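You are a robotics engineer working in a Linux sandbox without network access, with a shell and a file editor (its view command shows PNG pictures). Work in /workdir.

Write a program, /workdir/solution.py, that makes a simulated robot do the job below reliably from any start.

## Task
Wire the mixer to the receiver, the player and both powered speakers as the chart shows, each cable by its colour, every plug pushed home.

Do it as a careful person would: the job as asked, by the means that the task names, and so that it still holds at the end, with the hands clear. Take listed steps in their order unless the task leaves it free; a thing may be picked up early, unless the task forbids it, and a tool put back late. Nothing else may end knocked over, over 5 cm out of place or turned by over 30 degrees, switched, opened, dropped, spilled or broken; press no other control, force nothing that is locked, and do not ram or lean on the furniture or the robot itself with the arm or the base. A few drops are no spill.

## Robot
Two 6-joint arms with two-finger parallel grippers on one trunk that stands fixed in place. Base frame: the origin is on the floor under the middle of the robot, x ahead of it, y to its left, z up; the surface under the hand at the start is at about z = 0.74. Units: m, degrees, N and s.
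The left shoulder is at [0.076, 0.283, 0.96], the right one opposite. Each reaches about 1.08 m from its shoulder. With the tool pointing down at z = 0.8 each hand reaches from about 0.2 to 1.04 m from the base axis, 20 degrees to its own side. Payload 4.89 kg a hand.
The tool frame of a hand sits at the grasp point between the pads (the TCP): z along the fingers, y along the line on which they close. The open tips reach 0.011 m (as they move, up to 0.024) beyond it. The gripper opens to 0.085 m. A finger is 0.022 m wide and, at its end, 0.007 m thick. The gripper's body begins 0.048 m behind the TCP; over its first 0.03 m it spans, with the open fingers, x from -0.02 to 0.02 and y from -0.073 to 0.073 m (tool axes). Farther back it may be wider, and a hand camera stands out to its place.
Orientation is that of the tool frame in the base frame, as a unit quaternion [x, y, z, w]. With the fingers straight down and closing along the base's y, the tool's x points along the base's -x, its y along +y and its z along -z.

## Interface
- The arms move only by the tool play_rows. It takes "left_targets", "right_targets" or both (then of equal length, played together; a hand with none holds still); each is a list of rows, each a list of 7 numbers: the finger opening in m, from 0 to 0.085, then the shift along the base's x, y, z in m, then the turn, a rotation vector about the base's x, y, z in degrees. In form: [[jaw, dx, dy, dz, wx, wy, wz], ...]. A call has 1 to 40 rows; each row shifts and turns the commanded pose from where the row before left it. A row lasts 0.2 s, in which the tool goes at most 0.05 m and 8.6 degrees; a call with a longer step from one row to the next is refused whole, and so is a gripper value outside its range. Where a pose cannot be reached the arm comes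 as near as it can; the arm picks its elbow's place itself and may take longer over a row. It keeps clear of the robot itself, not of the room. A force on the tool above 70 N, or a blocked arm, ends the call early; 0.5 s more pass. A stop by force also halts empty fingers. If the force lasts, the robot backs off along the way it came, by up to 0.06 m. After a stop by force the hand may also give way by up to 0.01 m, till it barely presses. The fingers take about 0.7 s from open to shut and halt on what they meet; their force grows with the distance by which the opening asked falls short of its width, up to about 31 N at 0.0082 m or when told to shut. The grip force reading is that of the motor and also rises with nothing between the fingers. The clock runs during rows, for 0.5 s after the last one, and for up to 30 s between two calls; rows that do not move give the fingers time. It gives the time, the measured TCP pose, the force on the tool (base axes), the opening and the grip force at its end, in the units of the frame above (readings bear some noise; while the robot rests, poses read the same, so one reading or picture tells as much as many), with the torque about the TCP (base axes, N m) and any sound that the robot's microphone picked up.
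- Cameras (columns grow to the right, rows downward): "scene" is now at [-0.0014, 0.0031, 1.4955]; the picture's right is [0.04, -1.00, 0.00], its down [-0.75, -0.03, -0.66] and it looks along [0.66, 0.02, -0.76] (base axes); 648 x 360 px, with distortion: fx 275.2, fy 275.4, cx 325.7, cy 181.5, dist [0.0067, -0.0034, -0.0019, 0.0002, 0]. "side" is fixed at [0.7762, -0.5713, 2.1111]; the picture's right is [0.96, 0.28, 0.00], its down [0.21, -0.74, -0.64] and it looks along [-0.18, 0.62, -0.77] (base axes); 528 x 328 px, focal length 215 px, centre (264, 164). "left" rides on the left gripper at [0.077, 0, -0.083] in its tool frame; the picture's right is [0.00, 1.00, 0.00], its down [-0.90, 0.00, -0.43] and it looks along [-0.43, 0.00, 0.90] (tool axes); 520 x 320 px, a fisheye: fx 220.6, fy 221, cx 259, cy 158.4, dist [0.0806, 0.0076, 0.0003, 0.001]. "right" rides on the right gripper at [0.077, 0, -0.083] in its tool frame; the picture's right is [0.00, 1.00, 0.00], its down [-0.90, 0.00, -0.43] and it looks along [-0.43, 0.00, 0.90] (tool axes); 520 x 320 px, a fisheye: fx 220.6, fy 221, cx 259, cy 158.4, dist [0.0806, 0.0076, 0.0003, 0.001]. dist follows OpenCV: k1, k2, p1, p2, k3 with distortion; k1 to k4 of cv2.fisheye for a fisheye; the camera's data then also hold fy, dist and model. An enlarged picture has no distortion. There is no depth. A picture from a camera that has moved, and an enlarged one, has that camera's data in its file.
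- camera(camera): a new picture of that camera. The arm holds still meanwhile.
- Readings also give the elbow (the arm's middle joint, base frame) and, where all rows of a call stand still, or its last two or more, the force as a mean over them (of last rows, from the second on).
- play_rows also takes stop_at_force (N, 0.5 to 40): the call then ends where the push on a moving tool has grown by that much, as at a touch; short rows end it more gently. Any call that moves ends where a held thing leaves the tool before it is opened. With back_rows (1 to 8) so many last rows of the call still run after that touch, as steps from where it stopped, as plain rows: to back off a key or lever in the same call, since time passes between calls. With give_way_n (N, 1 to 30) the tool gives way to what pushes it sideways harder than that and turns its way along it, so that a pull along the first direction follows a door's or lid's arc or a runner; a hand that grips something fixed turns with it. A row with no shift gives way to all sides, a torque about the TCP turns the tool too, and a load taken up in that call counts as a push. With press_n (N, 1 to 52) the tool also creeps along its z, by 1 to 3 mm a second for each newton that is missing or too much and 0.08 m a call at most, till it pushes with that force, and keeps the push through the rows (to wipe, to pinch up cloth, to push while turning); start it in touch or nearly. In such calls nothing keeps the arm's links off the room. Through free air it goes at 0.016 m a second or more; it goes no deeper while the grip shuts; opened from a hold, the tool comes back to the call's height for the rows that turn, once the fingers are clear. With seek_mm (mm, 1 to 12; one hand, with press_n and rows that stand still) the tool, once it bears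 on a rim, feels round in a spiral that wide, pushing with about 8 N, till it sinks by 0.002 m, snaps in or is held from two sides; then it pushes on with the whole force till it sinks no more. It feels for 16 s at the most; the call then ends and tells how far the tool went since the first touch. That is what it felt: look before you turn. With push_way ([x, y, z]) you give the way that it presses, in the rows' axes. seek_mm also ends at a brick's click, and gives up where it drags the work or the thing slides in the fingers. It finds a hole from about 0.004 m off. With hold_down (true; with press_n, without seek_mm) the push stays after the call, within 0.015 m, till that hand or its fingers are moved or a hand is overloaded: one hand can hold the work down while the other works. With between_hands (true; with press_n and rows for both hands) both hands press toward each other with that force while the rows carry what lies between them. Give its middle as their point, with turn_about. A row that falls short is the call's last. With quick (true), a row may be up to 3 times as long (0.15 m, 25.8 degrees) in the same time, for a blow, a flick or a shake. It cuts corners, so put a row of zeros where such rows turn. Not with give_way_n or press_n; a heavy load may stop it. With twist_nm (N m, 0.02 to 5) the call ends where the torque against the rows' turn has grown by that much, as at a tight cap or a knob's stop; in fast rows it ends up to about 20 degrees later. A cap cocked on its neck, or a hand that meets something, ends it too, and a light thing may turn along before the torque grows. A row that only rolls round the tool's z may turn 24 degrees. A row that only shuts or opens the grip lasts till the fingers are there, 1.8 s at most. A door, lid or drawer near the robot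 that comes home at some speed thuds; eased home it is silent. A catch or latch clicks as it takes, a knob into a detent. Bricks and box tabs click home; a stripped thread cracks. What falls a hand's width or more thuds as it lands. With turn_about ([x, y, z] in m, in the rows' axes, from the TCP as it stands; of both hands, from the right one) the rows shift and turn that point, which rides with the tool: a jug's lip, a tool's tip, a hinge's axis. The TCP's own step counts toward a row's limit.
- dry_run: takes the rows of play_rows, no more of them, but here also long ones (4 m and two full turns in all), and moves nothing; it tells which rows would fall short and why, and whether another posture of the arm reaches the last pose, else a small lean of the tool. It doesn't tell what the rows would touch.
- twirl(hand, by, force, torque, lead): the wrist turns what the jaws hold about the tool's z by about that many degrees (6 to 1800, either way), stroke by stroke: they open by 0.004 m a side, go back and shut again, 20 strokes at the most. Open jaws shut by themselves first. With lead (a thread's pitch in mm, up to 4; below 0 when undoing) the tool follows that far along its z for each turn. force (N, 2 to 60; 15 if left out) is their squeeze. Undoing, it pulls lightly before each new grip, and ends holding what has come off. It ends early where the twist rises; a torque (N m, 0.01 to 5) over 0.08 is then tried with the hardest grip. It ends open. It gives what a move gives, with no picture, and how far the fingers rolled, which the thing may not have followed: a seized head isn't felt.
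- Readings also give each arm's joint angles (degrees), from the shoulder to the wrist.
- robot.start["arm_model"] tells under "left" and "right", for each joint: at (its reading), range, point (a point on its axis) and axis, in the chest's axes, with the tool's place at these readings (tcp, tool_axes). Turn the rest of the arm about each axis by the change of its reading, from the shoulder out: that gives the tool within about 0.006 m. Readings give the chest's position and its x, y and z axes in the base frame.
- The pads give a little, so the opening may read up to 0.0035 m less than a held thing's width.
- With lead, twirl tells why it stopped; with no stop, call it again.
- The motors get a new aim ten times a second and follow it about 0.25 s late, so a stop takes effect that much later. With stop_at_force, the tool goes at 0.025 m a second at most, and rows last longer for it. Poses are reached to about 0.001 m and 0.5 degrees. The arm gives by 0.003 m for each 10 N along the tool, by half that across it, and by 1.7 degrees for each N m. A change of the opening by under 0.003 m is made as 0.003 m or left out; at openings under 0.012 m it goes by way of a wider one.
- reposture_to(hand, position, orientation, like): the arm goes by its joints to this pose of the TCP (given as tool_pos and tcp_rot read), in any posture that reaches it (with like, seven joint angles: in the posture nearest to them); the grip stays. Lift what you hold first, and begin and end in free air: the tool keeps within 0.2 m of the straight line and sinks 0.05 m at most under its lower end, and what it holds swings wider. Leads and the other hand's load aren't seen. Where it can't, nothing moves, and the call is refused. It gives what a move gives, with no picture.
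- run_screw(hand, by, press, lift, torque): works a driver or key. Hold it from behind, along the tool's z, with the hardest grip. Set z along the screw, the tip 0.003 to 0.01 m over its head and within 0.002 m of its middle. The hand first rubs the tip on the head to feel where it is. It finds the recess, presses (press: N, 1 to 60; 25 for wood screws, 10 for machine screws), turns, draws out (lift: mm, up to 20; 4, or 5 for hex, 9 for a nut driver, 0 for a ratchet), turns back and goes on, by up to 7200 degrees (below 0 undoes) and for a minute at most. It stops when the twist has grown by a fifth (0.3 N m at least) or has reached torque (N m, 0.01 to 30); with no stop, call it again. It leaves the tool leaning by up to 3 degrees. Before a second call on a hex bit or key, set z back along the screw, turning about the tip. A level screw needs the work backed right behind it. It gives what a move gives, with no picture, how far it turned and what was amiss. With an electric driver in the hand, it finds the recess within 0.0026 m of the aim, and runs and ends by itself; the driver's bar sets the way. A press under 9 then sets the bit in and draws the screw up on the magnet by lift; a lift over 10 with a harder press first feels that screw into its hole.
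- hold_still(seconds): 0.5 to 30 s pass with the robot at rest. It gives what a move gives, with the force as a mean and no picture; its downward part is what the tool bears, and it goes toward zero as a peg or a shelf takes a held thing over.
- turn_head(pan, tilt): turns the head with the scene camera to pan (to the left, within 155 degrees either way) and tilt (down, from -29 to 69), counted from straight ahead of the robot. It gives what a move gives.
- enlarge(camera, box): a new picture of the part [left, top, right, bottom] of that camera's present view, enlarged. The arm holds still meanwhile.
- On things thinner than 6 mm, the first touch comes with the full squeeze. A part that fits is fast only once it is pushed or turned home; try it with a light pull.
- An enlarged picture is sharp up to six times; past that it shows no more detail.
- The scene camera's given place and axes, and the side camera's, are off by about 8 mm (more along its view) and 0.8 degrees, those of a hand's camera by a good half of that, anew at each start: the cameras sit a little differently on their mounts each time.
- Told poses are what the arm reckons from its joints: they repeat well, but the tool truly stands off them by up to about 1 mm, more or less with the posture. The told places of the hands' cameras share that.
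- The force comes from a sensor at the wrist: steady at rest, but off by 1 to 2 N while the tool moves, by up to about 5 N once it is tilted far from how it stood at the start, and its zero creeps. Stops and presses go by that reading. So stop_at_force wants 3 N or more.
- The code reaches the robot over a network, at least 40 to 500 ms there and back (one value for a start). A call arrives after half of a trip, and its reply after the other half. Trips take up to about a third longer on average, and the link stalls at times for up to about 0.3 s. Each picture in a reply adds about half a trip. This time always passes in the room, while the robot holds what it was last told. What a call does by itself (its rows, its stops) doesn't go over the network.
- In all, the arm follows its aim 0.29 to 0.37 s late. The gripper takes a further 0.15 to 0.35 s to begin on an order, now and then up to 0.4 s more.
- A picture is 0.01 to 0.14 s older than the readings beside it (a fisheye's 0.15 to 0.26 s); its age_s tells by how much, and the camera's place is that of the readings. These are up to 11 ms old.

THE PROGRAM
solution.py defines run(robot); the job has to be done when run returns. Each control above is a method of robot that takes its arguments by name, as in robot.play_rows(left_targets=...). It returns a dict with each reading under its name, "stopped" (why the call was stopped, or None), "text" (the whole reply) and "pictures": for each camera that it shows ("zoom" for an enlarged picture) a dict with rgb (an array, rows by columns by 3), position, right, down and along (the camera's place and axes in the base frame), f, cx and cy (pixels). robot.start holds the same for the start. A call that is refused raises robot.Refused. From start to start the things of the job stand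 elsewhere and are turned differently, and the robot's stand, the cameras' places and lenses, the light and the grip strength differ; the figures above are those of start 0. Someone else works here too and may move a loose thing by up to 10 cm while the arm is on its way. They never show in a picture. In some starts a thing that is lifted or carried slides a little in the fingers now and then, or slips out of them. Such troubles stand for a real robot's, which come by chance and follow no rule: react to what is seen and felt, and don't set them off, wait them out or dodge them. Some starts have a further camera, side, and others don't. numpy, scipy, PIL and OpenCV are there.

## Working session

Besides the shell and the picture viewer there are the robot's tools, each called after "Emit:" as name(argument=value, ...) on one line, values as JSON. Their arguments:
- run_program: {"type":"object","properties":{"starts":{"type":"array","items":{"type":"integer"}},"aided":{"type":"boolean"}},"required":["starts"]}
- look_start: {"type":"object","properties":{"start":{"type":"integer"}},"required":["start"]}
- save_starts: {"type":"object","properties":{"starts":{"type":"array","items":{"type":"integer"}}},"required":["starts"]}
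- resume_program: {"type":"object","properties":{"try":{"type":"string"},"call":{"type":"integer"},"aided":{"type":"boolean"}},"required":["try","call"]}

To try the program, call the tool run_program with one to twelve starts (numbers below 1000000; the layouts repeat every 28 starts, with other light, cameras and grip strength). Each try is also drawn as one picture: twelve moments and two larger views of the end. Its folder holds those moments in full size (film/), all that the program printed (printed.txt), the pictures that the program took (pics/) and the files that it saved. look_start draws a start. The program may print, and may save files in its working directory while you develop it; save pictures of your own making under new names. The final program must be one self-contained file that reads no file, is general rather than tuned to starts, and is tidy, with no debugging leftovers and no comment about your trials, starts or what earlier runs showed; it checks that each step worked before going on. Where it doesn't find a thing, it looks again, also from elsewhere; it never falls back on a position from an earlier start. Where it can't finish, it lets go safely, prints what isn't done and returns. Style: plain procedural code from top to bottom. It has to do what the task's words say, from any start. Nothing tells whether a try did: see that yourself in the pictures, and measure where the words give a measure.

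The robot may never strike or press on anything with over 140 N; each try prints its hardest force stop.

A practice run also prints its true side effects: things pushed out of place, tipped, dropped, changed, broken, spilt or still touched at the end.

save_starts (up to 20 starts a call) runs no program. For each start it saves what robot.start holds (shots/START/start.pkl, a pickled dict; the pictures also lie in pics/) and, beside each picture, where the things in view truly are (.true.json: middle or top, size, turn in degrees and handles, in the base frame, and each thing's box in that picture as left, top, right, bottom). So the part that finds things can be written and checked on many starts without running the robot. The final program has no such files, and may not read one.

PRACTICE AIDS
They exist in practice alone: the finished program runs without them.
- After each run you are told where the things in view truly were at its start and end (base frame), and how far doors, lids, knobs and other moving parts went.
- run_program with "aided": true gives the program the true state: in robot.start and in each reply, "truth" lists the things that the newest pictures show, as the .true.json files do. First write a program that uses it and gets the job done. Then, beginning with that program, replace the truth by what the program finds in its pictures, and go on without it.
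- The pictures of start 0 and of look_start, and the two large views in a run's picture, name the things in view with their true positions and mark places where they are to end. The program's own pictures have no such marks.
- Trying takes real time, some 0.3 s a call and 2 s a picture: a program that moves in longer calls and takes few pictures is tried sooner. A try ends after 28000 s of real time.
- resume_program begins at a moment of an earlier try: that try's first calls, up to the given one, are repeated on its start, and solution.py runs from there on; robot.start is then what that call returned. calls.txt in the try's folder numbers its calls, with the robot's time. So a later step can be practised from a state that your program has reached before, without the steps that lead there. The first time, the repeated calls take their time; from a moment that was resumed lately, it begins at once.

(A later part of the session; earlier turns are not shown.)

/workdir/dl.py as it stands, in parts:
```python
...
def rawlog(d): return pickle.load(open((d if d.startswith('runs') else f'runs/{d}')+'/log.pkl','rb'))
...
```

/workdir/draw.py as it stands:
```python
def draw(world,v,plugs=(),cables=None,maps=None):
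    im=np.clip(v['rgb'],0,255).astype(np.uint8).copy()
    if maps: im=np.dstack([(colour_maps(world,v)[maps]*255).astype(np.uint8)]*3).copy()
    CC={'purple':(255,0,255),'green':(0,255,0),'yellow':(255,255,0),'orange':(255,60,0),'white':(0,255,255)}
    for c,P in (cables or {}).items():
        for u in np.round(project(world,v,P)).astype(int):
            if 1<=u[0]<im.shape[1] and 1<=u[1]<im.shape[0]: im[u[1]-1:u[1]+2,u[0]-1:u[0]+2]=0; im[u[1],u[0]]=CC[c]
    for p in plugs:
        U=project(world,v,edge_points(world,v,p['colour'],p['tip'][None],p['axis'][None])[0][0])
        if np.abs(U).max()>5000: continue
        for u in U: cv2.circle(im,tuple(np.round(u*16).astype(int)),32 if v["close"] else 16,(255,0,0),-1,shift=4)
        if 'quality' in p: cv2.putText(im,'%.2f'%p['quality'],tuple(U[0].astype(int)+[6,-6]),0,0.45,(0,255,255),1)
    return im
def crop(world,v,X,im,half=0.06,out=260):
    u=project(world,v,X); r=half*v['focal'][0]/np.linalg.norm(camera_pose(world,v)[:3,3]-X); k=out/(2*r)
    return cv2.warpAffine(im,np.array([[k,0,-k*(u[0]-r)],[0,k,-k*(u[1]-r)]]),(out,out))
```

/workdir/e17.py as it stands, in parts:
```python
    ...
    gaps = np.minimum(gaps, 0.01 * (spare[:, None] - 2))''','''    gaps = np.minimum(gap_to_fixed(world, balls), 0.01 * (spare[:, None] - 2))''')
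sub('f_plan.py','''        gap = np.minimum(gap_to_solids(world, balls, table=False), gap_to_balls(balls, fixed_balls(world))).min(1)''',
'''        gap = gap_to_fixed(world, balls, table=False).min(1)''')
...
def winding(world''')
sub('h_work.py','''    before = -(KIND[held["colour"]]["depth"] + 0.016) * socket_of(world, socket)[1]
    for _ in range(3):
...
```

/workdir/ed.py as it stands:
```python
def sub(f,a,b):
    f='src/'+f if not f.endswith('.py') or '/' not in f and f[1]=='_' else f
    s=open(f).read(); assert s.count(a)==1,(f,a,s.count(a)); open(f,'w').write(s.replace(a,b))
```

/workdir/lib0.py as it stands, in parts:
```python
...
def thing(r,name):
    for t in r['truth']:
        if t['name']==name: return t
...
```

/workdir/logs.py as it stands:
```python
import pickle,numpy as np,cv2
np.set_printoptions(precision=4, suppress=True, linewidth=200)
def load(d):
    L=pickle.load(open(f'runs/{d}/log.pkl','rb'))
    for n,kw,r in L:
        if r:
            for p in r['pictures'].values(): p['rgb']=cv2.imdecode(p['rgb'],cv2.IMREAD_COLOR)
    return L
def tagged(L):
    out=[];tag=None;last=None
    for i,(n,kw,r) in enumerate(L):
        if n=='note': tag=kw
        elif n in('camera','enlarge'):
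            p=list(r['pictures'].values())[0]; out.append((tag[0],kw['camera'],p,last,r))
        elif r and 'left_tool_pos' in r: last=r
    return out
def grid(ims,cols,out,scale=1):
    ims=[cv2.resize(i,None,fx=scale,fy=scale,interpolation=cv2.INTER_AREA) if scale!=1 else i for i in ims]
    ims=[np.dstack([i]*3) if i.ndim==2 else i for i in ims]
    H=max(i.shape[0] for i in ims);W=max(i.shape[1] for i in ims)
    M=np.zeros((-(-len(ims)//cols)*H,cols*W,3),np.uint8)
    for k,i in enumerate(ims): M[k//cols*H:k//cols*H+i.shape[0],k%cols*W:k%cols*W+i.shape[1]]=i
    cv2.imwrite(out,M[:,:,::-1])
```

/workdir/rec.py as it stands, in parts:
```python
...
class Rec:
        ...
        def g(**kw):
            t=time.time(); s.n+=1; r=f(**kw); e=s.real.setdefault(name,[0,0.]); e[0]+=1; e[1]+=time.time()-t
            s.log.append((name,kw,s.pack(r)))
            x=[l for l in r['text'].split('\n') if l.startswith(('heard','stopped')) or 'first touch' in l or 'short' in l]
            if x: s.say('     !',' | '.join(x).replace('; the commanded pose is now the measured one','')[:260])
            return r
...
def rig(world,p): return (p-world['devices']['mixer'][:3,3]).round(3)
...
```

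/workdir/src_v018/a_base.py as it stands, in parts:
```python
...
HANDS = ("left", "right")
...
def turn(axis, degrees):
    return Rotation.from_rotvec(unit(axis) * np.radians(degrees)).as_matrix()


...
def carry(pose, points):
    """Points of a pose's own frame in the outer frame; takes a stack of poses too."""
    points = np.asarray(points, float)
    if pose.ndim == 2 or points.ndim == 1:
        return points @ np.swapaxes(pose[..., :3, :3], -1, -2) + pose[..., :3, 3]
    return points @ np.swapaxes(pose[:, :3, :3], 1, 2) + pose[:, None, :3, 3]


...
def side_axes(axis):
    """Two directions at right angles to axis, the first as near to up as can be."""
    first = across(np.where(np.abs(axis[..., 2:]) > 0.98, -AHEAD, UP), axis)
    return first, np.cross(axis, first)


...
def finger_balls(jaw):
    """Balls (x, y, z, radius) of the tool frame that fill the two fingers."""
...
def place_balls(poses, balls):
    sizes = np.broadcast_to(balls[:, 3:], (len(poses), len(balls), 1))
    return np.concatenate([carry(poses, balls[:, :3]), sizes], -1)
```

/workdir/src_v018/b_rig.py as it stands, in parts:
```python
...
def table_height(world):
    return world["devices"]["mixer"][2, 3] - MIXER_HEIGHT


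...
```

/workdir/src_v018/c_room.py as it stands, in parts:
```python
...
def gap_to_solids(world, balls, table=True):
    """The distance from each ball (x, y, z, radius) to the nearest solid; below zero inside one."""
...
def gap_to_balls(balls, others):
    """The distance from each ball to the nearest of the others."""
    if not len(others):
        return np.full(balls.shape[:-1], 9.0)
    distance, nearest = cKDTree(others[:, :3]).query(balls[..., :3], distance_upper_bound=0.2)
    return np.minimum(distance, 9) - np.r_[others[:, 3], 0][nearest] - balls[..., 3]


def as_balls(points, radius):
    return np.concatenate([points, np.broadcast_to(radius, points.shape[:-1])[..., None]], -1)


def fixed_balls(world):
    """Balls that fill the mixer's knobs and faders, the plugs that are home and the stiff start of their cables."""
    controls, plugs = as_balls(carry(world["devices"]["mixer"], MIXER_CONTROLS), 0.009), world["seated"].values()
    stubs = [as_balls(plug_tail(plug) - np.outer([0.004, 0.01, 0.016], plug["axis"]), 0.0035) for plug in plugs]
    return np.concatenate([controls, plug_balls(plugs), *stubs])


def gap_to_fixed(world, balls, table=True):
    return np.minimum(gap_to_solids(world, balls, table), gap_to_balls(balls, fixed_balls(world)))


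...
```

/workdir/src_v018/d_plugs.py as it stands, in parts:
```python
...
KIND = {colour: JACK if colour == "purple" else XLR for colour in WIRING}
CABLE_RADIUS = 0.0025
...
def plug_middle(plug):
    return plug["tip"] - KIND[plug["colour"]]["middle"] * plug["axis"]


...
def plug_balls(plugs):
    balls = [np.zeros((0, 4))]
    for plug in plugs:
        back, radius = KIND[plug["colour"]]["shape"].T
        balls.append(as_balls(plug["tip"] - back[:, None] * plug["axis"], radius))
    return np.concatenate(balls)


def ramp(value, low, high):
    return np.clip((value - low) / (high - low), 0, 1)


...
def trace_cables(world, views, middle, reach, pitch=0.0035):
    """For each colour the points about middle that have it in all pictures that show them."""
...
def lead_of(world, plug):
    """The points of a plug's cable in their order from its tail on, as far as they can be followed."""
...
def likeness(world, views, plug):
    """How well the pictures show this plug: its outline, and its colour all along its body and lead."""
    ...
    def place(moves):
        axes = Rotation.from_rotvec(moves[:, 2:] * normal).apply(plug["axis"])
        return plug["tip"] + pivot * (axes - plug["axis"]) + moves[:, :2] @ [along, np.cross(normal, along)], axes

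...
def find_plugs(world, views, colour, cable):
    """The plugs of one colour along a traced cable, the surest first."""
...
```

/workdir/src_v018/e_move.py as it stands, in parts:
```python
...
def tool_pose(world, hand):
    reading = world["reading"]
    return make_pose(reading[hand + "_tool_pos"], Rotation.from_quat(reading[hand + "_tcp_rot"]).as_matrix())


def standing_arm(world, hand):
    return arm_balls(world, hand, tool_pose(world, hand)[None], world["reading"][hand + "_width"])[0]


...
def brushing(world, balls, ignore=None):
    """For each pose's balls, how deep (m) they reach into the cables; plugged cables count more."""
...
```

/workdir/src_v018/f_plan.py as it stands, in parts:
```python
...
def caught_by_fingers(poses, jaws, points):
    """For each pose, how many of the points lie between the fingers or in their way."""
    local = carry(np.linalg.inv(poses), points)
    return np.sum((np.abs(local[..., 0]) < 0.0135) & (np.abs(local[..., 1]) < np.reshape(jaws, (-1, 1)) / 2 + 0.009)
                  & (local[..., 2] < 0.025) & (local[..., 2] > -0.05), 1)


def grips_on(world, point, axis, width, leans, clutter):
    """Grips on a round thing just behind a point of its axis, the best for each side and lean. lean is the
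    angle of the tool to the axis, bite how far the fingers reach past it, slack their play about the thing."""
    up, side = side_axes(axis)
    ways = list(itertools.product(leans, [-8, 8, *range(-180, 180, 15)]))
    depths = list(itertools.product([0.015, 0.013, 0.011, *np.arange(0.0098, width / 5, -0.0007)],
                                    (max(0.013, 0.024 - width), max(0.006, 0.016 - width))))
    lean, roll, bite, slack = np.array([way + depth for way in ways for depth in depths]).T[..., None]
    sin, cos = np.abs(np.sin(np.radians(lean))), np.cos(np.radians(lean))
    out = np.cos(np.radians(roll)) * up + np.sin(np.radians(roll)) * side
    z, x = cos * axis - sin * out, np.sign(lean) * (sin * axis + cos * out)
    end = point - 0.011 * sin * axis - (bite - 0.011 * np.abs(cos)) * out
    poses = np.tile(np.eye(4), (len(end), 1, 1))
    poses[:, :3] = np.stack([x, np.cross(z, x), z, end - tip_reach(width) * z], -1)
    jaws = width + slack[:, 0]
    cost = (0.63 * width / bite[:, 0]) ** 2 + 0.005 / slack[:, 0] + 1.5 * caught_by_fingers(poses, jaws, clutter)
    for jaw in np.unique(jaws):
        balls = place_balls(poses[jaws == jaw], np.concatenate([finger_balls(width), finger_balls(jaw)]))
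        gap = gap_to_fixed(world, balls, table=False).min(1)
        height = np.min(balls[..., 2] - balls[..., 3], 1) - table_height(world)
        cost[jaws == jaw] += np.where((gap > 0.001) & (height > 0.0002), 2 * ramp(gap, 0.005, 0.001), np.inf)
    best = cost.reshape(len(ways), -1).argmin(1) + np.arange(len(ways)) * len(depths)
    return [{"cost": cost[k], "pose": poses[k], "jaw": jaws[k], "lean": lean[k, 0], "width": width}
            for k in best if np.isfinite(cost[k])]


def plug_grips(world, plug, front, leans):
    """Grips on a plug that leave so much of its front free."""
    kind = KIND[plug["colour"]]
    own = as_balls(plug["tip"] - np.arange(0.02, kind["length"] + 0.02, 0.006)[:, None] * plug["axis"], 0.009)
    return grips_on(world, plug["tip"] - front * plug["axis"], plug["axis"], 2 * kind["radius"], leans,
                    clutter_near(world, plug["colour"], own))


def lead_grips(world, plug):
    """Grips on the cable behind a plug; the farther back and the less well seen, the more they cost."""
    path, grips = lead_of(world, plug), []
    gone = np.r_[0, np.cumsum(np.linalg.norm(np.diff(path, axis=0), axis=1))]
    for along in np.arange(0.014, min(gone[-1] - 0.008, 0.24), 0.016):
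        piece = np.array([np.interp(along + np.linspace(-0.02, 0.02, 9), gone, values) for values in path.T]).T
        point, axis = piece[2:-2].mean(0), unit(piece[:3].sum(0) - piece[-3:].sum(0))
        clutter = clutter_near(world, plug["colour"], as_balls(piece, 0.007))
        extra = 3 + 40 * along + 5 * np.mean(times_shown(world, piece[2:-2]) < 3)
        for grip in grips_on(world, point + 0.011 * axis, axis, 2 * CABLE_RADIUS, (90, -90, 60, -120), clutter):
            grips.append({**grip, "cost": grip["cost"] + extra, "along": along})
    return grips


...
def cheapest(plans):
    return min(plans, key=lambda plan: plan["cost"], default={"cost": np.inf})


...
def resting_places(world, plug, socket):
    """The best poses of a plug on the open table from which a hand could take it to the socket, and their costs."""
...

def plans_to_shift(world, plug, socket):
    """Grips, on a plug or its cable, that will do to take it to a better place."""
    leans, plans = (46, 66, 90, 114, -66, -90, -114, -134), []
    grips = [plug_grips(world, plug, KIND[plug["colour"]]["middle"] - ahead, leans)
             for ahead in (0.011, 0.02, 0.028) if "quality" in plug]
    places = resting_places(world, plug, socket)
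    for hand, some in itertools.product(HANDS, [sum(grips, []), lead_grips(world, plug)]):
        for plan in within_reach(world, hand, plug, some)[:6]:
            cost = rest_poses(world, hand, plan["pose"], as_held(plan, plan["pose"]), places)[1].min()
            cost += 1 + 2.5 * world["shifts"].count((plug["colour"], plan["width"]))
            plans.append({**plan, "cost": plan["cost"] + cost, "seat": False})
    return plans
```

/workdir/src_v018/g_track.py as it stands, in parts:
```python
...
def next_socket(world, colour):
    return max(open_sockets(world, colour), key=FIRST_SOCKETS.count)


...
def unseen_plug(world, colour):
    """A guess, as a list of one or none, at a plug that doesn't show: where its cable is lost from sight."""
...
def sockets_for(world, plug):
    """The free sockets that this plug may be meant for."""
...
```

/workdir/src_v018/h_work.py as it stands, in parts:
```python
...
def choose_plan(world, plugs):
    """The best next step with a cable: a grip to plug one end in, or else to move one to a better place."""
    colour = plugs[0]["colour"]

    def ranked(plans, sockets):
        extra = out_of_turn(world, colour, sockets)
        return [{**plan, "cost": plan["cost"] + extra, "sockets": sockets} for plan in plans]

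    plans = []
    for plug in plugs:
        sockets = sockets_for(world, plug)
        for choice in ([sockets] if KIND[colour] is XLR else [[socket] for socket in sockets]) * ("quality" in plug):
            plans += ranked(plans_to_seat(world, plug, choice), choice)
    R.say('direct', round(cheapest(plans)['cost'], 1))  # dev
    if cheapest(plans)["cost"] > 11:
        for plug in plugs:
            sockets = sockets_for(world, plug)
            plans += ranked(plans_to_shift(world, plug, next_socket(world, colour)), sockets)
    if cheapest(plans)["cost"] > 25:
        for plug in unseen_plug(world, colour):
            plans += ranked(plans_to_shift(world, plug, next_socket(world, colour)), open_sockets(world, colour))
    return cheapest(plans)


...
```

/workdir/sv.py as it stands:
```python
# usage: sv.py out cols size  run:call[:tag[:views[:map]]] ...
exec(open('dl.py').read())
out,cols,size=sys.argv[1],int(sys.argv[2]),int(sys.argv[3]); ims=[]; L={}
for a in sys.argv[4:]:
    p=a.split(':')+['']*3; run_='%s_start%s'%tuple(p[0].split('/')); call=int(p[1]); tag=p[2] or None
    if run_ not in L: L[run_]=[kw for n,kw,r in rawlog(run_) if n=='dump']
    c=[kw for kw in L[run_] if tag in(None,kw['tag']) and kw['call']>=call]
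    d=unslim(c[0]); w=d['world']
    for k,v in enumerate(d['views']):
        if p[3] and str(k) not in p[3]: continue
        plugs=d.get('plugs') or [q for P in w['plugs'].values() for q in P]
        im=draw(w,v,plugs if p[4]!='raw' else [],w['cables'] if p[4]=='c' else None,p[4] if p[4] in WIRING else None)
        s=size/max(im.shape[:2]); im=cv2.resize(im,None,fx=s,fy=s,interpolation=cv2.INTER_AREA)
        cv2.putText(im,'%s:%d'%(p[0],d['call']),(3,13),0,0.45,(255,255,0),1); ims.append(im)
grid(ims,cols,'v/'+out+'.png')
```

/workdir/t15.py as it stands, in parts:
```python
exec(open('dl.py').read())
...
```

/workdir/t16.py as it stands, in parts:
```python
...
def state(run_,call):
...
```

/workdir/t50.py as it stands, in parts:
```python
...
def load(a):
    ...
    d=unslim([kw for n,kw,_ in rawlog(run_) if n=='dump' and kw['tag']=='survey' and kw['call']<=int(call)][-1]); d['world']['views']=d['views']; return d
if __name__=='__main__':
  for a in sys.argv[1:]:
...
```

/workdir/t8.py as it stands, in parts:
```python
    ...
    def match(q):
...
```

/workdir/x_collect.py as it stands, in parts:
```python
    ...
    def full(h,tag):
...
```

```bash
cd /workdir && ls runs/018_start67/pics | tr '\n' ' ' | cut -c1-1500; python3 - <<'E'
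exec(open('/workdir/dl.py').read())
print([(kw['call'],kw['tag']) for n,kw,r in rawlog('018_start67') if n=='dump' and 214<=kw['call']<=720])
E
python3 t15.py 018/77:475:492 018/77:509:513 | cut -c1-190
```

```text
000_left.json 000_left.png 000_right.json 000_right.png 000_scene.json 000_scene.png 000_side.json 000_side.png 003_zoom.json 003_zoom.png 006_zoom.json 006_zoom.png 008_zoom.json 008_zoom.png 011_zoom.json 011_zoom.png 013_zoom.json 013_zoom.png 016_zoom.json 016_zoom.png 018_zoom.json 018_zoom.png 023_zoom.json 023_zoom.png 026_zoom.json 026_zoom.png 028_zoom.json 028_zoom.png 031_zoom.json 031_zoom.png 033_zoom.json 033_zoom.png 036_zoom.json 036_zoom.png 041_zoom.json 041_zoom.png 043_zoom.json 043_zoom.png 046_zoom.json 046_zoom.png 048_zoom.json 048_zoom.png 051_zoom.json 051_zoom.png 053_zoom.json 053_zoom.png 056_zoom.json 056_zoom.png 058_zoom.json 058_zoom.png 061_zoom.json 061_zoom.png 068_zoom.json 068_zoom.png 070_zoom.json 070_zoom.png 080_zoom.json 080_zoom.png 083_zoom.json 083_zoom.png 086_zoom.json 086_zoom.png 089_zoom.json 089_zoom.png 093_zoom.json 093_zoom.png 1001_zoom.json 1001_zoom.png 1004_zoom.json 1004_zoom.png 1011_zoom.json 1011_zoom.png 1014_zoom.json 1014_zoom.png 1016_zoom.json 1016_zoom.png 1018_zoom.json 1018_zoom.png 101_zoom.json 101_zoom.png 1020_zoom.json 1020_zoom.png 1024_zoom.json 1024_zoom.png 1031_zoom.json 1031_zoom.png 1034_zoom.json 1034_zoom.png 1039_zoom.json 1039_zoom.png 103_zoom.json 103_zoom.png 1041_zoom.json 1041_zoom.png 1046_zoom.json 1046_zoom.png 1048_zoom.json 1048_zoom.png 1050_zoom.json 1050_zoom.png 1052_zoom.json 1052_zoom.png 1063_zoom.json 1063_zoom.png 1066_zoom.json 1066_zoom.png 1068_zoom.json 1068_zoom.png 
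[(214, 'survey'), (316, 'survey'), (482, 'survey'), (485, 'face'), (487, 'face'), (708, 'survey'), (717, 'survey'), (720, 'face')]
018/77:475:492
475 right 3 0.016 [  3.5 -28.4  10. ] [ 1.4 -0.4  1.9] [0.6507, -0.0959, 1.0483] [-0.4, 2.2, -0.1] 0.016 [14.9, 15.4, 0.0, 93.0, 126.5, 83.5, -34.9] 
476 right 4 0.016 [ 10.6 -85.3  -0.2] [ 4.4 -2.9  6. ] [0.6615, -0.1813, 1.0484] [-0.6, 2.1, 0.3] 0.016 [3.7, 11.0, 0.0, 99.9, 129.2, 74.3, -50.2] 
477 right 8 0.016 [  -0.2    0.1 -207. ] [-0.1 -0.3 -0. ] [0.6613, -0.1813, 0.8412] [0.0, 1.2, 0.0] 0.016 [3.8, 28.0, 0.0, 113.1, 159.9, 74.6, -50.2] 
478 right 14 0.016 [ 13.6  13.7 -42.7] [ 0.2  0.  -0. ] [0.6753, -0.1678, 0.7991] [-0.9, 0.5, 0.3] 0.016 [4.9, 34.6, 0.0, 110.9, 164.9, 74.5, -48.9] 
479 right 3 0.0 [0. 0. 0.] [0. 0. 0.] [0.6751, -0.1679, 0.7993] [-1.1, 0.6, 0.4] 0.0044 [4.9, 34.6, 0.0, 111.0, 164.8, 74.5, -49.0] 
480 right 2 0.0 [-3.5 -3.5 30.9] [0. 0. 0.] [0.6717, -0.1709, 0.8294] [-0.2, 2.3, -0.5] 0.0044 [4.6, 30.7, 0.0, 111.2, 161.1, 74.5, -49.2] 
481 right 7 0.0 [ 21.8 145.2  48.9] [ 0.   0.  11.8] [0.6933, -0.0264, 0.8781] [-0.7, -2.3, -1.1] 0.0044 [16.3, 34.6, 0.0, 93.9, 147.4, 74.2, -49.5] 
482 right 3 0.0 [  0.2   0.7 -69.8] [-0.1 -0.3 -0.3] [0.6934, -0.0253, 0.8099] [-1.1, -1.1, 3.2] 0.0044 [16.6, 40.9, 0.0, 95.6, 155.7, 74.9, -49.5] 
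483 right 3 0.018 [0. 0. 0.] [0. 0. 0.] [0.6925, -0.0257, 0.8109] [-1.3, 2.0, 2.3] 0.0179 [16.7, 40.7, 0.0, 95.7, 155.8, 75.2, -49.4] 
484 right 3 0.018 [-16.4 -23.6  67.8] [0. 0. 0.] [0.677, -0.0487, 0.876] [-0.5, 1.2, -1.6] 0.0179 [14.9, 32.0, 0.0, 99.0, 150.1, 74.0, -50.5] 
485 left 16 0.085 [-38.1 234.2 -59.4] [-17.3  22.2  50.2] [0.7264, 0.3041, 0.9929] [0.3, -0.3, 2.7] 0.0852 [-14.0, 30.6, 0.0, 76.1, 86.8, 54.8, 6.3] 
487 left 20 0.085 [   9.7 -223.8   52.7] [ 31.1 -21.2 -97.3] [0.7355, 0.0803, 1.0452] [2.1, 0.6, -1.3] 0.0852 [20.0, 47.0, 0.0, 36.0, 71.6, 101.0, -49.0] 
489 right 15 0.018 [ 95.9  18.  119.9] [  9.3  66.2 -62.9] [0.7016, -0.0432, 0.9037] [-1.6, 0.7, -4.4] 0.0179 [13.2, 34.0, 0.0, 87.0, 130.8, 69.0, -32.6] stopped in row 5 (right hand): the f
490 right 3 0.018 [-10.9  -2.8 -11. ] [-1.9 -8.   8.2] [0.6902, -0.0469, 0.8949] [-1.1, 0.9, -0.7] 0.0179 [13.5, 32.6, 0.0, 92.2, 137.9, 70.3, -41.2] 
491 right 18 0.018 [ 82.7  16.3 100.6] [  5.2  56.4 -54. ] [0.6903, -0.0471, 0.9093] [-0.5, -0.3, -5.8] 0.0179 [13.5, 31.5, 0.0, 91.3, 135.6, 70.5, -40.9] stopped in row 2 (right hand): the 
492 right 2 0.018 [ -0.1   0.2 -14.4] [ 0.1 -0.3  0.2] [0.6896, -0.0462, 0.8964] [-0.3, 0.3, 0.1] 0.0179 [13.6, 32.4, 0.0, 92.5, 138.4, 70.4, -40.9] 
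018/77:509:513
509 right 11 0.018 [ 21.7 -16.7  77.7] [ 10.1  25.1 -18.9] [0.6901, -0.0361, 0.9548] [-0.7, 0.5, 1.0] 0.0185 [13.2, 28.9, 0.0, 89.3, 132.2, 66.8, -42.1] stopped in row 2 (right hand): the fo
510 right 3 0.018 [  0.3  -0.3 -45.1] [-0.  -0.   0.2] [0.6904, -0.0362, 0.91] [0.3, 0.2, 0.6] 0.0185 [13.3, 32.0, 0.0, 92.1, 138.5, 67.1, -42.1] 
511 right 13 0.018 [ 21.7 -16.9  77.4] [ 10.3  25.4 -18.7] [0.7119, -0.0533, 0.9865] [0.5, -1.4, 1.2] 0.0185 [7.6, 32.5, 0.0, 77.8, 109.8, 53.8, -25.1] 
512 right 3 0.085 [0. 0. 0.] [0. 0. 0.] [0.7119, -0.0532, 0.9866] [0.6, -1.2, 1.4] 0.0852 [7.6, 32.5, 0.0, 77.8, 109.9, 53.8, -25.1] 
```

View /workdir/v/a.png

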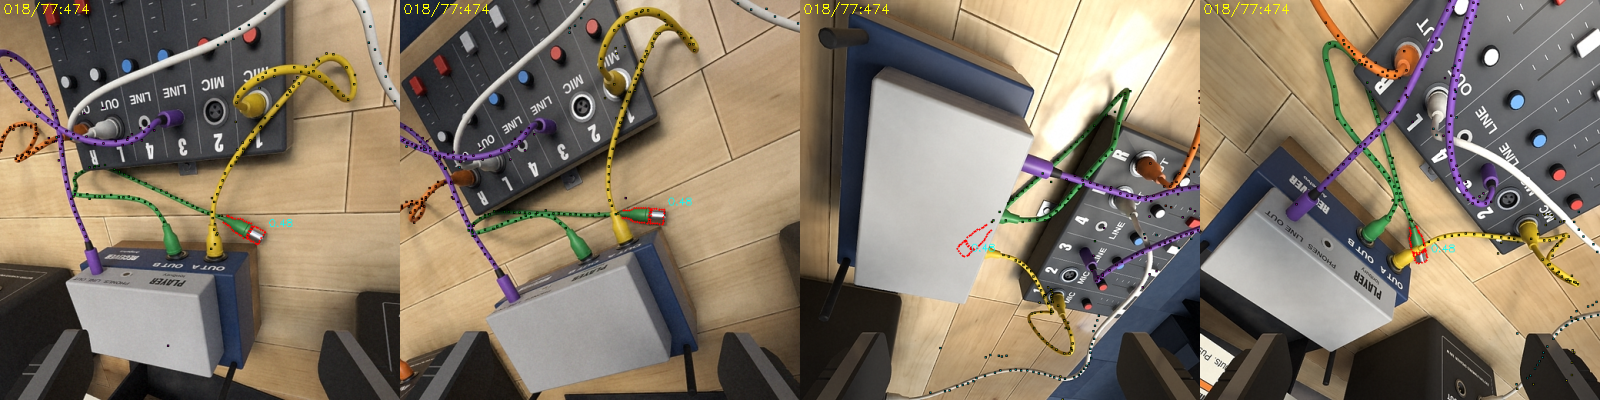

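```bash
cd /workdir && python3 sv.py a 4 330 018/67:482:survey::raw 018/67:708:survey::raw; python3 - <<'E'
exec(open('/workdir/t50.py').read().split("if __name__")[0])
from t16 import state
w=load('018/67:214')['world']
for s in('LINE 3','LINE OUT'): print(' '.join('%d,%d,%d'%tuple(rig(w,q)*1000) for q in lead_of(w,w['seated'][s])[::3]))
for c in(215,216,217,219,222):
    w2=state('018_start67',c); P=tool_pose(w2,'left'); B=standing_arm(w2,'left'); g=gap_to_balls(B,as_balls(w['cables']['purple'],0.0025)); k=g.argmin(); print(c,g[k].round(3),rig(w,B[k,:3]),carry(np.linalg.inv(P),B[k,:3]),'cam',rig(w,carry(P,[.08,0,-.1])),brushing(w,B[None]))
E
```

```text
0,20,38 5,16,62 4,-3,93 -3,-27,114 -13,-48,132 -43,-73,142 -57,-105,128 -54,-112,97 -10,-97,79 18,-94,72 43,-90,69 67,-87,65 88,-83,65
108,-83,63 88,-83,65 67,-87,65 43,-90,69 22,-90,72 -10,-97,79 -54,-112,97 -64,-101,118 -50,-80,142 -31,-59,139 -6,-31,125 4,-17,104 4,4,83 1,20,55
215 0.046 [0.069 0.139 0.227] [-0.007 -0.058 -0.067] cam [-0.016  0.209  0.227] [0.]
216 -0.038 [ 0.011 -0.086  0.193] [ 0.     0.    -0.195] cam [ 0.105 -0.025  0.141] [0.129]
217 -0.042 [-0.03   0.053  0.221] [ 0.018 -0.145 -0.186] cam [ 0.107 -0.022  0.132] [0.144]
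219 -0.039 [ 0.01  -0.088  0.198] [ 0.    0.   -0.16] cam [ 0.096 -0.041  0.176] [0.125]
222 -0.024 [ 0.02  -0.073  0.216] [ 0.    -0.    -0.125] cam [ 0.097 -0.039  0.224] [0.079]
```

View /workdir/v/a.png

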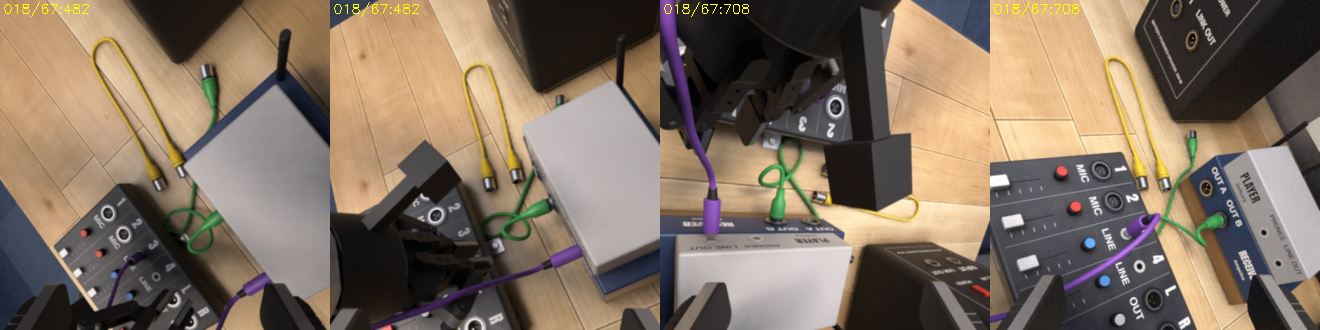

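```bash
cd /workdir && cat > t53.py <<'E'
import glob,re,collections,sys
S=collections.defaultdict(list)
COL={'LINE 3':'purple','LINE OUT':'purple','OUT B':'green','MIC 2':'green','OUT A':'yellow','MIC 1':'yellow','OUT L':'white','left INPUT':'white','OUT R':'orange','right INPUT':'orange'}
for f in sorted(sum([glob.glob('runs/%s_*/trace.txt'%p) for p in sys.argv[1:]],[])):
    first={}; n=collections.Counter(); t0={}; done=set(); cur=None; pre={}
    for l in open(f):
        m=re.match(r'\[(\d+) (\d+)s\] *(.*)',l.rstrip())
        if not m: continue
        c,t,b=m.groups(); w=b.split()
        if w[0] in('GO','DRAG','ASIDE'): cur=w[1]; n[cur]+=1
        if b.startswith('NO PLAN'): n[cur]+=1
        if w[0]=='SEATED':
            s=b[7:]; c=COL[s]
            if c not in first: first[c]=s; pre[c]=n[c]; n[c]=0
            elif c not in done and s!=first[c]: done.add(c); S[first[c]].append((pre[c],n[c]))
    for c in first:
        if c not in done: S[first[c]].append((pre[c],99))
for s in COL: print(s.ljust(12),len(S[s]),'first',sorted(collections.Counter(a for a,b in S[s]).items()),'second',sorted(collections.Counter(b for a,b in S[s]).items()))
E
python3 t53.py 013 016 018; echo; python3 t53.py 011 012
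```

```text
LINE 3       36 first [(1, 36)] second [(1, 14), (2, 19), (3, 1), (4, 1), (99, 1)]
LINE OUT     0 first [] second []
OUT B        32 first [(1, 13), (2, 19)] second [(1, 12), (2, 11), (3, 3), (4, 2), (5, 1), (6, 1), (9, 1), (99, 1)]
MIC 2        4 first [(1, 3), (2, 1)] second [(1, 2), (2, 1), (5, 1)]
OUT A        4 first [(1, 2), (2, 2)] second [(1, 3), (2, 1)]
MIC 1        32 first [(1, 30), (2, 2)] second [(1, 15), (2, 11), (3, 6)]
OUT L        36 first [(1, 26), (2, 4), (3, 3), (4, 2), (8, 1)] second [(1, 26), (2, 9), (3, 1)]
left INPUT   0 first [] second []
OUT R        27 first [(1, 19), (2, 5), (3, 3)] second [(1, 20), (2, 6), (3, 1)]
right INPUT  8 first [(1, 3), (2, 2), (3, 2), (5, 1)] second [(1, 5), (2, 2), (4, 1)]

LINE 3       12 first [(1, 12)] second [(1, 5), (2, 1), (3, 1), (4, 1), (5, 3), (99, 1)]
LINE OUT     0 first [] second []
OUT B        10 first [(1, 4), (2, 5), (3, 1)] second [(1, 3), (2, 4), (3, 2), (4, 1)]
MIC 2        2 first [(1, 1), (3, 1)] second [(2, 1), (3, 1)]
OUT A        3 first [(1, 1), (2, 1), (3, 1)] second [(1, 1), (2, 1), (4, 1)]
MIC 1        9 first [(1, 8), (3, 1)] second [(1, 3), (2, 3), (3, 1), (4, 1), (99, 1)]
OUT L        9 first [(1, 5), (2, 2), (3, 2)] second [(1, 4), (2, 1), (3, 1), (99, 3)]
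left INPUT   0 first [] second []
OUT R        1 first [(1, 1)] second [(1, 1)]
right INPUT  0 first [] second []
```

```bash
cd /workdir && cat > e19.py <<'E'
from ed import sub
sub('f_plan.py','''def grips_on(world, point, axis, width, leans, clutter):
    """Grips on a round thing just behind a point of its axis, the best for each side and lean. lean is the
    angle of the tool to the axis, bite how far the fingers reach past it, slack their play about the thing."""
    up, side = side_axes(axis)
    ways =''','''def grips_on(world, point, axis, width, leans, skew, clutter):
    """Grips on a round thing just behind a point of its axis, the best for each side and lean. lean is the
    angle of the tool to the axis, bite how far the fingers reach past it, slack their play about the thing,
    and skew the angle by which they swing it round as they shut."""
    up, side = side_axes(axis)
    point = point + 0.011 * (turn(up, skew) @ axis - axis)
    axis, side = turn(up, skew) @ axis, turn(up, skew) @ side
    ways =''')
sub('f_plan.py','''    jaws = width + slack[:, 0]
    cost = (0.63 * width / bite[:, 0]) ** 2 + 0.005 / slack[:, 0] + 1.5 * caught_by_fingers(poses, jaws, clutter)
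    for jaw in np.unique(jaws):
        balls = place_balls(poses[jaws == jaw], np.concatenate([finger_balls(width), finger_balls(jaw)]))
        gap = gap_to_fixed(world, balls, table=False).min(1)
        height = np.min(balls[..., 2] - balls[..., 3], 1) - table_height(world)
        cost[jaws == jaw] += np.where((gap > 0.001) & (height > 0.0002), 2 * ramp(gap, 0.005, 0.001), np.inf)
''','''    jaws, cost = width + slack[:, 0] + (width + 0.01) * np.radians(abs(skew)), np.full(len(end), np.inf)
    for jaw in np.unique(jaws):
        balls = place_balls(poses, np.concatenate([finger_balls(width), finger_balls(jaw)]))
        some = (jaws == jaw) & (np.min(balls[..., 2] - balls[..., 3], 1) > table_height(world) + 0.0002)
        gap = gap_to_fixed(world, balls[some], table=False).min(1)
        cost[some] = np.where(gap > 0.001, 2 * ramp(gap, 0.005, 0.001), np.inf)
        cost[some] += 1.5 * caught_by_fingers(poses[some], jaw, clutter)
    cost += (0.63 * width / bite[:, 0]) ** 2 + 0.005 / slack[:, 0] + abs(skew) / 15
''')
sub('f_plan.py','''def plug_grips(world, plug, front, leans):''','''def plug_grips(world, plug, front, leans, skew=0):''')
sub('f_plan.py','''2 * kind["radius"], leans,
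                    clutter_near''','''2 * kind["radius"], leans, skew,
                    clutter_near''')
sub('f_plan.py','''def lead_grips(world, plug):''','''def lead_grips(world, plug, leans, skew):''')
sub('f_plan.py','''2 * CABLE_RADIUS, (90, -90, 60, -120), clutter):''','''2 * CABLE_RADIUS, leans, skew, clutter):''')
sub('f_plan.py','''def plans_to_shift(world, plug, socket):
    """Grips, on a plug or its cable, that will do to take it to a better place."""
    leans, plans = (46, 66, 90, 114, -66, -90, -114, -134), []
    grips = [plug_grips(world, plug, KIND[plug["colour"]]["middle"] - ahead, leans)
             for ahead in (0.011, 0.02, 0.028) if "quality" in plug]
    places = resting_places(world, plug, socket)
    for hand, some in itertools.product(HANDS, [sum(grips, []), lead_grips(world, plug)]):
''','''def plans_to_shift(world, plug, socket, cramped=False):
    """Grips, on a plug or its cable, that will do to take it to a better place; more of them in a cramped spot."""
    leans, on_plug, on_lead, plans = (46, 66, 90, 114, -66, -90, -114, -134), [], [], []
    for skew in (-44, -22, 0, 22, 44) if cramped else (0,):
        on_lead += lead_grips(world, plug, leans if cramped else (90, -90, 60, -120), skew)
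        for ahead in (0.011, 0.02, 0.028) if "quality" in plug else ():
            on_plug += plug_grips(world, plug, KIND[plug["colour"]]["middle"] - ahead, leans, 0.7 * skew)
    places = resting_places(world, plug, socket)
    for hand, some in itertools.product(HANDS, [on_plug, on_lead]):
''')
sub('h_work.py','''    if cheapest(plans)["cost"] > 11:
        for plug in plugs:
            sockets = sockets_for(world, plug)
            plans += ranked(plans_to_shift(world, plug, next_socket(world, colour)), sockets)
''','''    for cramped, bound in ((False, 11), (True, 17)):
        for plug in plugs if cheapest(plans)["cost"] > bound else ():
            sockets = sockets_for(world, plug)
            plans += ranked(plans_to_shift(world, plug, next_socket(world, colour), cramped), sockets)
''')
E
python3 e19.py; cat > t54.py <<'E'
# replan hard situations
exec(open('t50.py').read().split("if __name__")[0])
import re
def cases(pats,lo):
    for f in sorted(sum([glob.glob('runs/%s_*/trace.txt'%p) for p in pats],[])):
        cur=None; last=None
        for l in open(f):
            m=re.match(r'\[(\d+) (\d+)s\] *(.*)',l.rstrip())
            if not m: continue
            c,t,b=m.groups(); w=b.split()
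            if w[0] in('GO','DRAG','ASIDE'):
                cur=w[1]; k=[i for i,x in enumerate(w) if x in('L','R')][0]; last=None
                if float(w[k+1])>lo: yield f[5:8]+'/'+f[14:-10]+':'+c+':'+cur,' '.join([w[0]]+w[k:k+3])
            if b.startswith('NO PLAN') and last!='N': last='N'; yield f[5:8]+'/'+f[14:-10]+':'+c+':'+cur,'NONE'
def go(x):
    a,old=x; w=load(a)['world']; c=a.split(':')[2]; P=w['plugs'][c] or unseen_plug(w,c); t=time.process_time()
    if not P: return a+' no plug'
    p=choose_plan(w,P); o='%s %s => '%(a,old)
    if not np.isfinite(p['cost']): return o+'NONE'
    o+='%s %s %.1f l%d j%.0f al%.0f q%.2f at %s z%s'%('GO' if p['seat'] else 'ASIDE' if p['width']>.006 else 'DRAG',p['hand'][0],p['cost'],p['lean'],p['jaw']*1000,p.get('along',0)*1000,p['plug'].get('quality',0),rig(w,carry(p['pose'],[0,0,.02])).round(2),p['pose'][:3,2].round(1))
    return re.sub(' +',' ',o+' cpu%d'%(time.process_time()-t)).replace('0.','.')
if __name__=='__main__':
    from multiprocessing import Pool
    C=[(a,'') for a in sys.argv[1:]] or list(cases(['013','016','018'],17))
    for o in Pool(2).imap(go,C): print(o,flush=True)
E
OMP_NUM_THREADS=1 OPENBLAS_NUM_THREADS=1 timeout 570 python3 t54.py
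```

```text
013/21:88:purple DRAG L 18.3 60 => DRAG l 18.0 l46 j16 al30 q.00 at [-.17 .11 -.03] z[ .1 -.7 -.7] cpu12
013/21:186:green DRAG L 24.5 60 => DRAG r 27.8 l-66 j30 al190 q.39 at [ .12 .06 -.04] z[ .2 -. -1. ] cpu6
013/22:264:yellow NONE => NONE
013/26:210:green DRAG L 24.0 60 => DRAG l 24.1 l46 j24 al238 q.46 at [ .09 .05 -.03] z[ .1 . -1. ] cpu5
013/26:317:yellow NONE => NONE
013/27:293:yellow NONE => NONE
013/41:163:green DRAG L 22.8 60 => DRAG l 25.4 l-66 j24 al206 q.39 at [ .07 .1 -.04] z[-.3 -.1 -.9] cpu5
013/41:198:green DRAG L 17.9 60 => DRAG l 15.2 l-66 j16 al14 q.51 at [ .17 .11 -.04] z[ .3 -.4 -.9] cpu10
016/28:465:orange DRAG R 18.1 60 => DRAG r 16.1 l-66 j30 al14 q.48 at [ .08 -.09 -.03] z[-.2 .6 -.8] cpu21
016/30:165:green DRAG L 21.8 60 => DRAG l 2.7 l46 j24 al126 q.43 at [.22 .08 .07] z[ .6 -.4 -.7] cpu13
016/30:180:green DRAG L 23.7 90 => DRAG l 23.7 l90 j16 al14 q.48 at [ .2 .1 -.02] z[ .5 -.6 -.6] cpu12
016/36:262:green DRAG L 18.3 60 => DRAG l 19.0 l46 j24 al30 q.00 at [-.06 .16 .02] z[-.2 -.5 -.9] cpu15
016/36:297:green DRAG L 19.6 60 => ASIDE l 13.8 l114 j48 al0 q.42 at [ .04 .14 -.04] z[-.3 -.4 -.9] cpu14
016/36:332:green DRAG L 19.1 60 => DRAG l 18.2 l-66 j16 al62 q.42 at [-.06 .14 -.01] z[-.2 -.8 -.6] cpu15
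016/36:356:green DRAG L 21.6 60 => DRAG l 21.5 l46 j24 al126 q.41 at [-.09 .15 .02] z[ .2 -.4 -.9] cpu14
016/42:87:purple DRAG R 18.6 60 => DRAG r 18.5 l46 j24 al222 q.51 at [ .06 -.13 .01] z[ .2 .7 -.7] cpu7
018/59:368:white GO R 26.4 56 => GO r 26.4 l56 j25 al0 q.42 at [-.02 -.17 -.04] z[-.6 . -.8] cpu8
018/60:109:purple DRAG L 27.3 60 => DRAG l 27.3 l60 j24 al30 q.00 at [ .06 -.11 .06] z[ .8 -.1 -.5] cpu5
018/60:126:purple NONE => NONE
018/60:158:purple NONE => NONE
018/60:233:green DRAG L 22.9 60 => DRAG l 22.5 l-66 j24 al14 q.00 at [.08 .03 .15] z[-.2 -.5 -.8] cpu5
018/60:275:green DRAG L 52.3 -120 => DRAG l 52.1 l-114 j24 al14 q.00 at [.08 .09 .02] z[-.2 -.2 -1. ] cpu8
018/60:310:green DRAG L 26.9 -120 => DRAG l 25.9 l114 j16 al14 q.00 at [ .05 .18 -.03] z[ .2 -.1 -1. ] cpu9
018/60:345:green DRAG L 3.3 -120 => DRAG l 29.9 l114 j24 al94 q.00 at [ .1 .14 -.02] z[ .1 -.2 -1. ] cpu8
018/60:365:green DRAG L 22.7 60 => ASIDE l 2.5 l114 j48 al0 q.50 at [ .09 .01 -.04] z[ .2 .4 -.9] cpu8
018/60:774:purple DRAG R 22.6 60 => DRAG l 22.4 l46 j24 al222 q.36 at [ .08 -.12 .01] z[ .3 .1 -.9] cpu11
018/60:809:purple DRAG L 2.9 90 => DRAG l 19.5 l114 j22 al14 q.50 at [ .1 .05 -.03] z[ .1 -.8 -.6] cpu11
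018/67:152:green NONE => ASIDE l 2.2 l-66 j48 al0 q.44 at [ .22 .16 -.04] z[ .4 .1 -.9] cpu4
018/67:162:green DRAG L 57.3 60 => ASIDE l 15.2 l-66 j48 al0 q.52 at [ .22 .16 -.04] z[ .5 .1 -.9] cpu4
018/67:196:green DRAG L 38.8 -90 => ASIDE l 12.4 l-90 j40 al0 q.41 at [ .22 .15 -.04] z[ . .1 -1. ] cpu4
018/67:214:green DRAG L 6.3 60 => ASIDE l 13.2 l-90 j40 al0 q.50 at [ .22 .14 -.04] z[ .2 . -1. ] cpu5
018/67:316:green NONE => ASIDE l 21.8 l-66 j48 al0 q.49 at [ .23 .16 -.04] z[ .4 .1 -.9] cpu4
018/67:873:purple DRAG L 27.1 60 => DRAG l 27.0 l46 j24 al46 q.00 at [-.15 -.02 -.01] z[ .2 -.2 -1. ] cpu20
018/69:163:green DRAG L 25.8 90 => DRAG l 22.6 l-66 j24 al110 q.53 at [ .21 .1 -.02] z[ .5 -.5 -.7] cpu8
018/72:162:green ASIDE L 22.9 90 => ASIDE l 17.5 l66 j48 al0 q.38 at [ .2 .12 -.04] z[ .3 -.1 -1. ] cpu15
018/74:157:green DRAG R 17.1 60 => DRAG r 17.1 l46 j24 al190 q.46 at [ .14 -.02 .1 ] z[ .4 .7 -.7] cpu13
018/74:175:green DRAG L 19.4 60 => ASIDE l 12.3 l-134 j48 al0 q.44 at [ .14 .09 -.04] z[ .2 -.8 -.6] cpu12
018/77:158:green NONE => DRAG l 17.0 l90 j22 al62 q.54 at [ .12 .03 -.04] z[ .3 -.4 -.9] cpu7
018/77:423:orange no plug
018/77:432:green DRAG R 35.1 60 => DRAG r 35.1 l60 j24 al62 q.00 at [ .05 -.09 .01] z[-.2 .5 -.8] cpu9
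018/77:474:green DRAG R 28.0 60 => DRAG r 28.0 l60 j16 al238 q.00 at [ .05 -.14 -.01] z[ .3 .3 -.9] cpu8
018/83:350:white ASIDE L 26.8 114 => ASIDE l 26.8 l114 j32 al0 q.46 at [ .02 -.18 -.04] z[ .4 .1 -.9] cpu14
```

```bash
cd /workdir && cat > t55.py <<'E'
exec(open('t50.py').read().split("if __name__")[0])
import re
_f=fit_plug
for a in sys.argv[1:]:
    d=load(a); w=d['world']; c=a.split(':')[2]; V=d['views']; F=[]
    def fit_plug(*x): p=_f(*x); F.append(p); return p
    C=trace_cables(w,V,d['mid'],0.24)[c]; P=find_plugs(w,V,c,C)
    r,call=a.split(':')[:2]; n=0; T=None
    for name,kw,rr in rawlog('%s_start%s'%tuple(r.split('/'))):
        if name in('dump','start'): continue
        n+=1
        if n<=d['call']: T=[t['centre'] for t in rr.get('truth') or [] if t['name'].startswith(c) and 'plug' in t['name']] or T
    print(a,d['call'],'true',[rig(w,np.array(t)) for t in T],'found',[round(p['quality'],2) for p in P])
    for p in sorted(F,key=lambda p:-p['quality'])[:4]:
        B=plug_balls([p]); print('    ',round(p['quality'],2),rig(w,plug_middle(p)),p['axis'].round(1),gap_to_solids(w,B).min().round(3),gap_to_balls(B,fixed_balls(w)).min().round(3),len(lead_of(w,p)),[round(likeness(w,[v],p),2) for v in V])
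E
python3 t55.py 018/60:217:green 018/60:233:green 018/60:259:green 018/60:275:green 018/60:310:green 018/60:345:green | sed 's/np.float64//g; s/array//g'
```

```text
018/60:217:green 217 true [([ 0.134, -0.004,  0.01 ]), ([ 0.165,  0.108, -0.022])] found []
     0.51 [ 0.131 -0.003  0.009] [ 1.  -0.   0.1] -0.019 -0.018 7 [(0.31), (0.48), (0.68), (0.36)]
     0.38 [ 0.131 -0.005  0.012] [ 1.  -0.1  0.3] -0.018 -0.018 7 [(0.21), (0.3), (0.71), (0.19)]
     0.38 [ 0.13  -0.001  0.005] [ 1.   0.2 -0.2] -0.017 -0.014 7 [(0.23), (0.22), (0.67), (0.18)]
     0.36 [ 0.165  0.109 -0.022] [ 0.2  0.3 -0.9] -0.004 0.094 19 [(0.41), (0.19), (0.0), (0.22)]
018/60:233:green 233 true [([ 0.134, -0.004,  0.01 ]), ([ 0.165,  0.108, -0.022])] found []
     0.56 [ 0.132 -0.005  0.011] [1.  0.  0.1] -0.019 -0.017 25 [(0.13), (0.64), (0.57), (0.48)]
     0.47 [ 0.132 -0.004  0.01 ] [ 1.   0.1 -0.1] -0.019 -0.017 25 [(0.09), (0.49), (0.56), (0.49)]
     0.43 [ 0.134 -0.007  0.018] [ 0.9 -0.1  0.4] -0.019 -0.013 25 [(0.09), (0.65), (0.52), (0.18)]
     0.28 [ 0.165  0.109 -0.025] [ 0.2  0.2 -0.9] -0.007 0.094 18 [(0.27), (0.0), (0.17), (0.26)]
018/60:259:green 259 true [([ 0.131, -0.002,  0.009]), ([ 0.143,  0.052, -0.039])] found []
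     0.69 [ 0.129 -0.001  0.01 ] [ 1.  -0.   0.1] -0.016 -0.016 29 [(0.57), (0.63), (0.68), (0.57)]
     0.55 [ 0.143  0.055 -0.039] [-0.1 -1.  -0. ] -0.008 0.043 18 [(0.44), (0.52), (0.0), (0.5)]
     0.42 [ 0.129 -0.     0.012] [ 0.9 -0.   0.4] -0.015 -0.016 29 [(0.27), (0.26), (0.56), (0.47)]
     0.42 [ 0.131 -0.005  0.005] [ 0.9 -0.2 -0.2] -0.017 -0.014 29 [(0.56), (0.36), (0.32), (0.2)]
018/60:275:green 275 true [([ 0.131, -0.002,  0.009]), ([ 0.143,  0.052, -0.039])] found []
     0.63 [ 0.131 -0.002  0.009] [1.  0.  0.1] -0.018 -0.018 14 [(0.64), (0.0), (0.0), (0.53)]
     0.46 [0.132 0.004 0.014] [0.9 0.3 0.3] -0.017 -0.014 14 [(0.6), (0.06), (0.0), (0.28)]
     0.43 [ 0.133 -0.006  0.006] [1.  0.2 0.2] -0.019 -0.016 14 [(0.65), (0.0), (0.0), (0.2)]
     0.42 [0.131 0.005 0.014] [0.9 0.3 0.2] -0.017 -0.012 14 [(0.6), (0.03), (0.0), (0.26)]
018/60:310:green 310 true [([ 0.131, -0.001,  0.011]), ([ 0.141,  0.056, -0.039])] found []
     0.58 [ 0.131 -0.001  0.011] [ 1.  -0.1 -0. ] -0.018 -0.018 27 [(0.63), (0.0), (0.46), (0.36)]
     0.46 [ 0.142  0.06  -0.038] [-0. -1. -0.] -0.007 0.045 19 [(0.46), (0.46), (0.41), (0.29)]
     0.45 [0.132 0.005 0.015] [1.  0.2 0.2] -0.019 -0.012 27 [(0.59), (0.0), (0.21), (0.27)]
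     0.38 [ 0.142  0.061 -0.038] [-0.1 -1.   0.1] -0.007 0.044 20 [(0.38), (0.54), (0.45), (0.08)]
018/60:345:green 345 true [([ 0.131, -0.001,  0.01 ]), ([ 0.14 ,  0.056, -0.039])] found []
     0.57 [ 0.131 -0.001  0.01 ] [ 1. -0.  0.] -0.019 -0.018 29 [(0.58), (0.0), (0.41), (0.41)]
     0.48 [ 0.141  0.059 -0.039] [ 0. -1. -0.] -0.006 0.045 19 [(0.43), (0.57), (0.36), (0.3)]
     0.48 [ 0.141  0.059 -0.039] [ 0. -1. -0.] -0.006 0.045 19 [(0.43), (0.57), (0.38), (0.3)]
     0.39 [ 0.136 -0.003  0.009] [1. 0. 0.] -0.023 -0.017 29 [(0.44), (0.0), (0.11), (0.34)]
```

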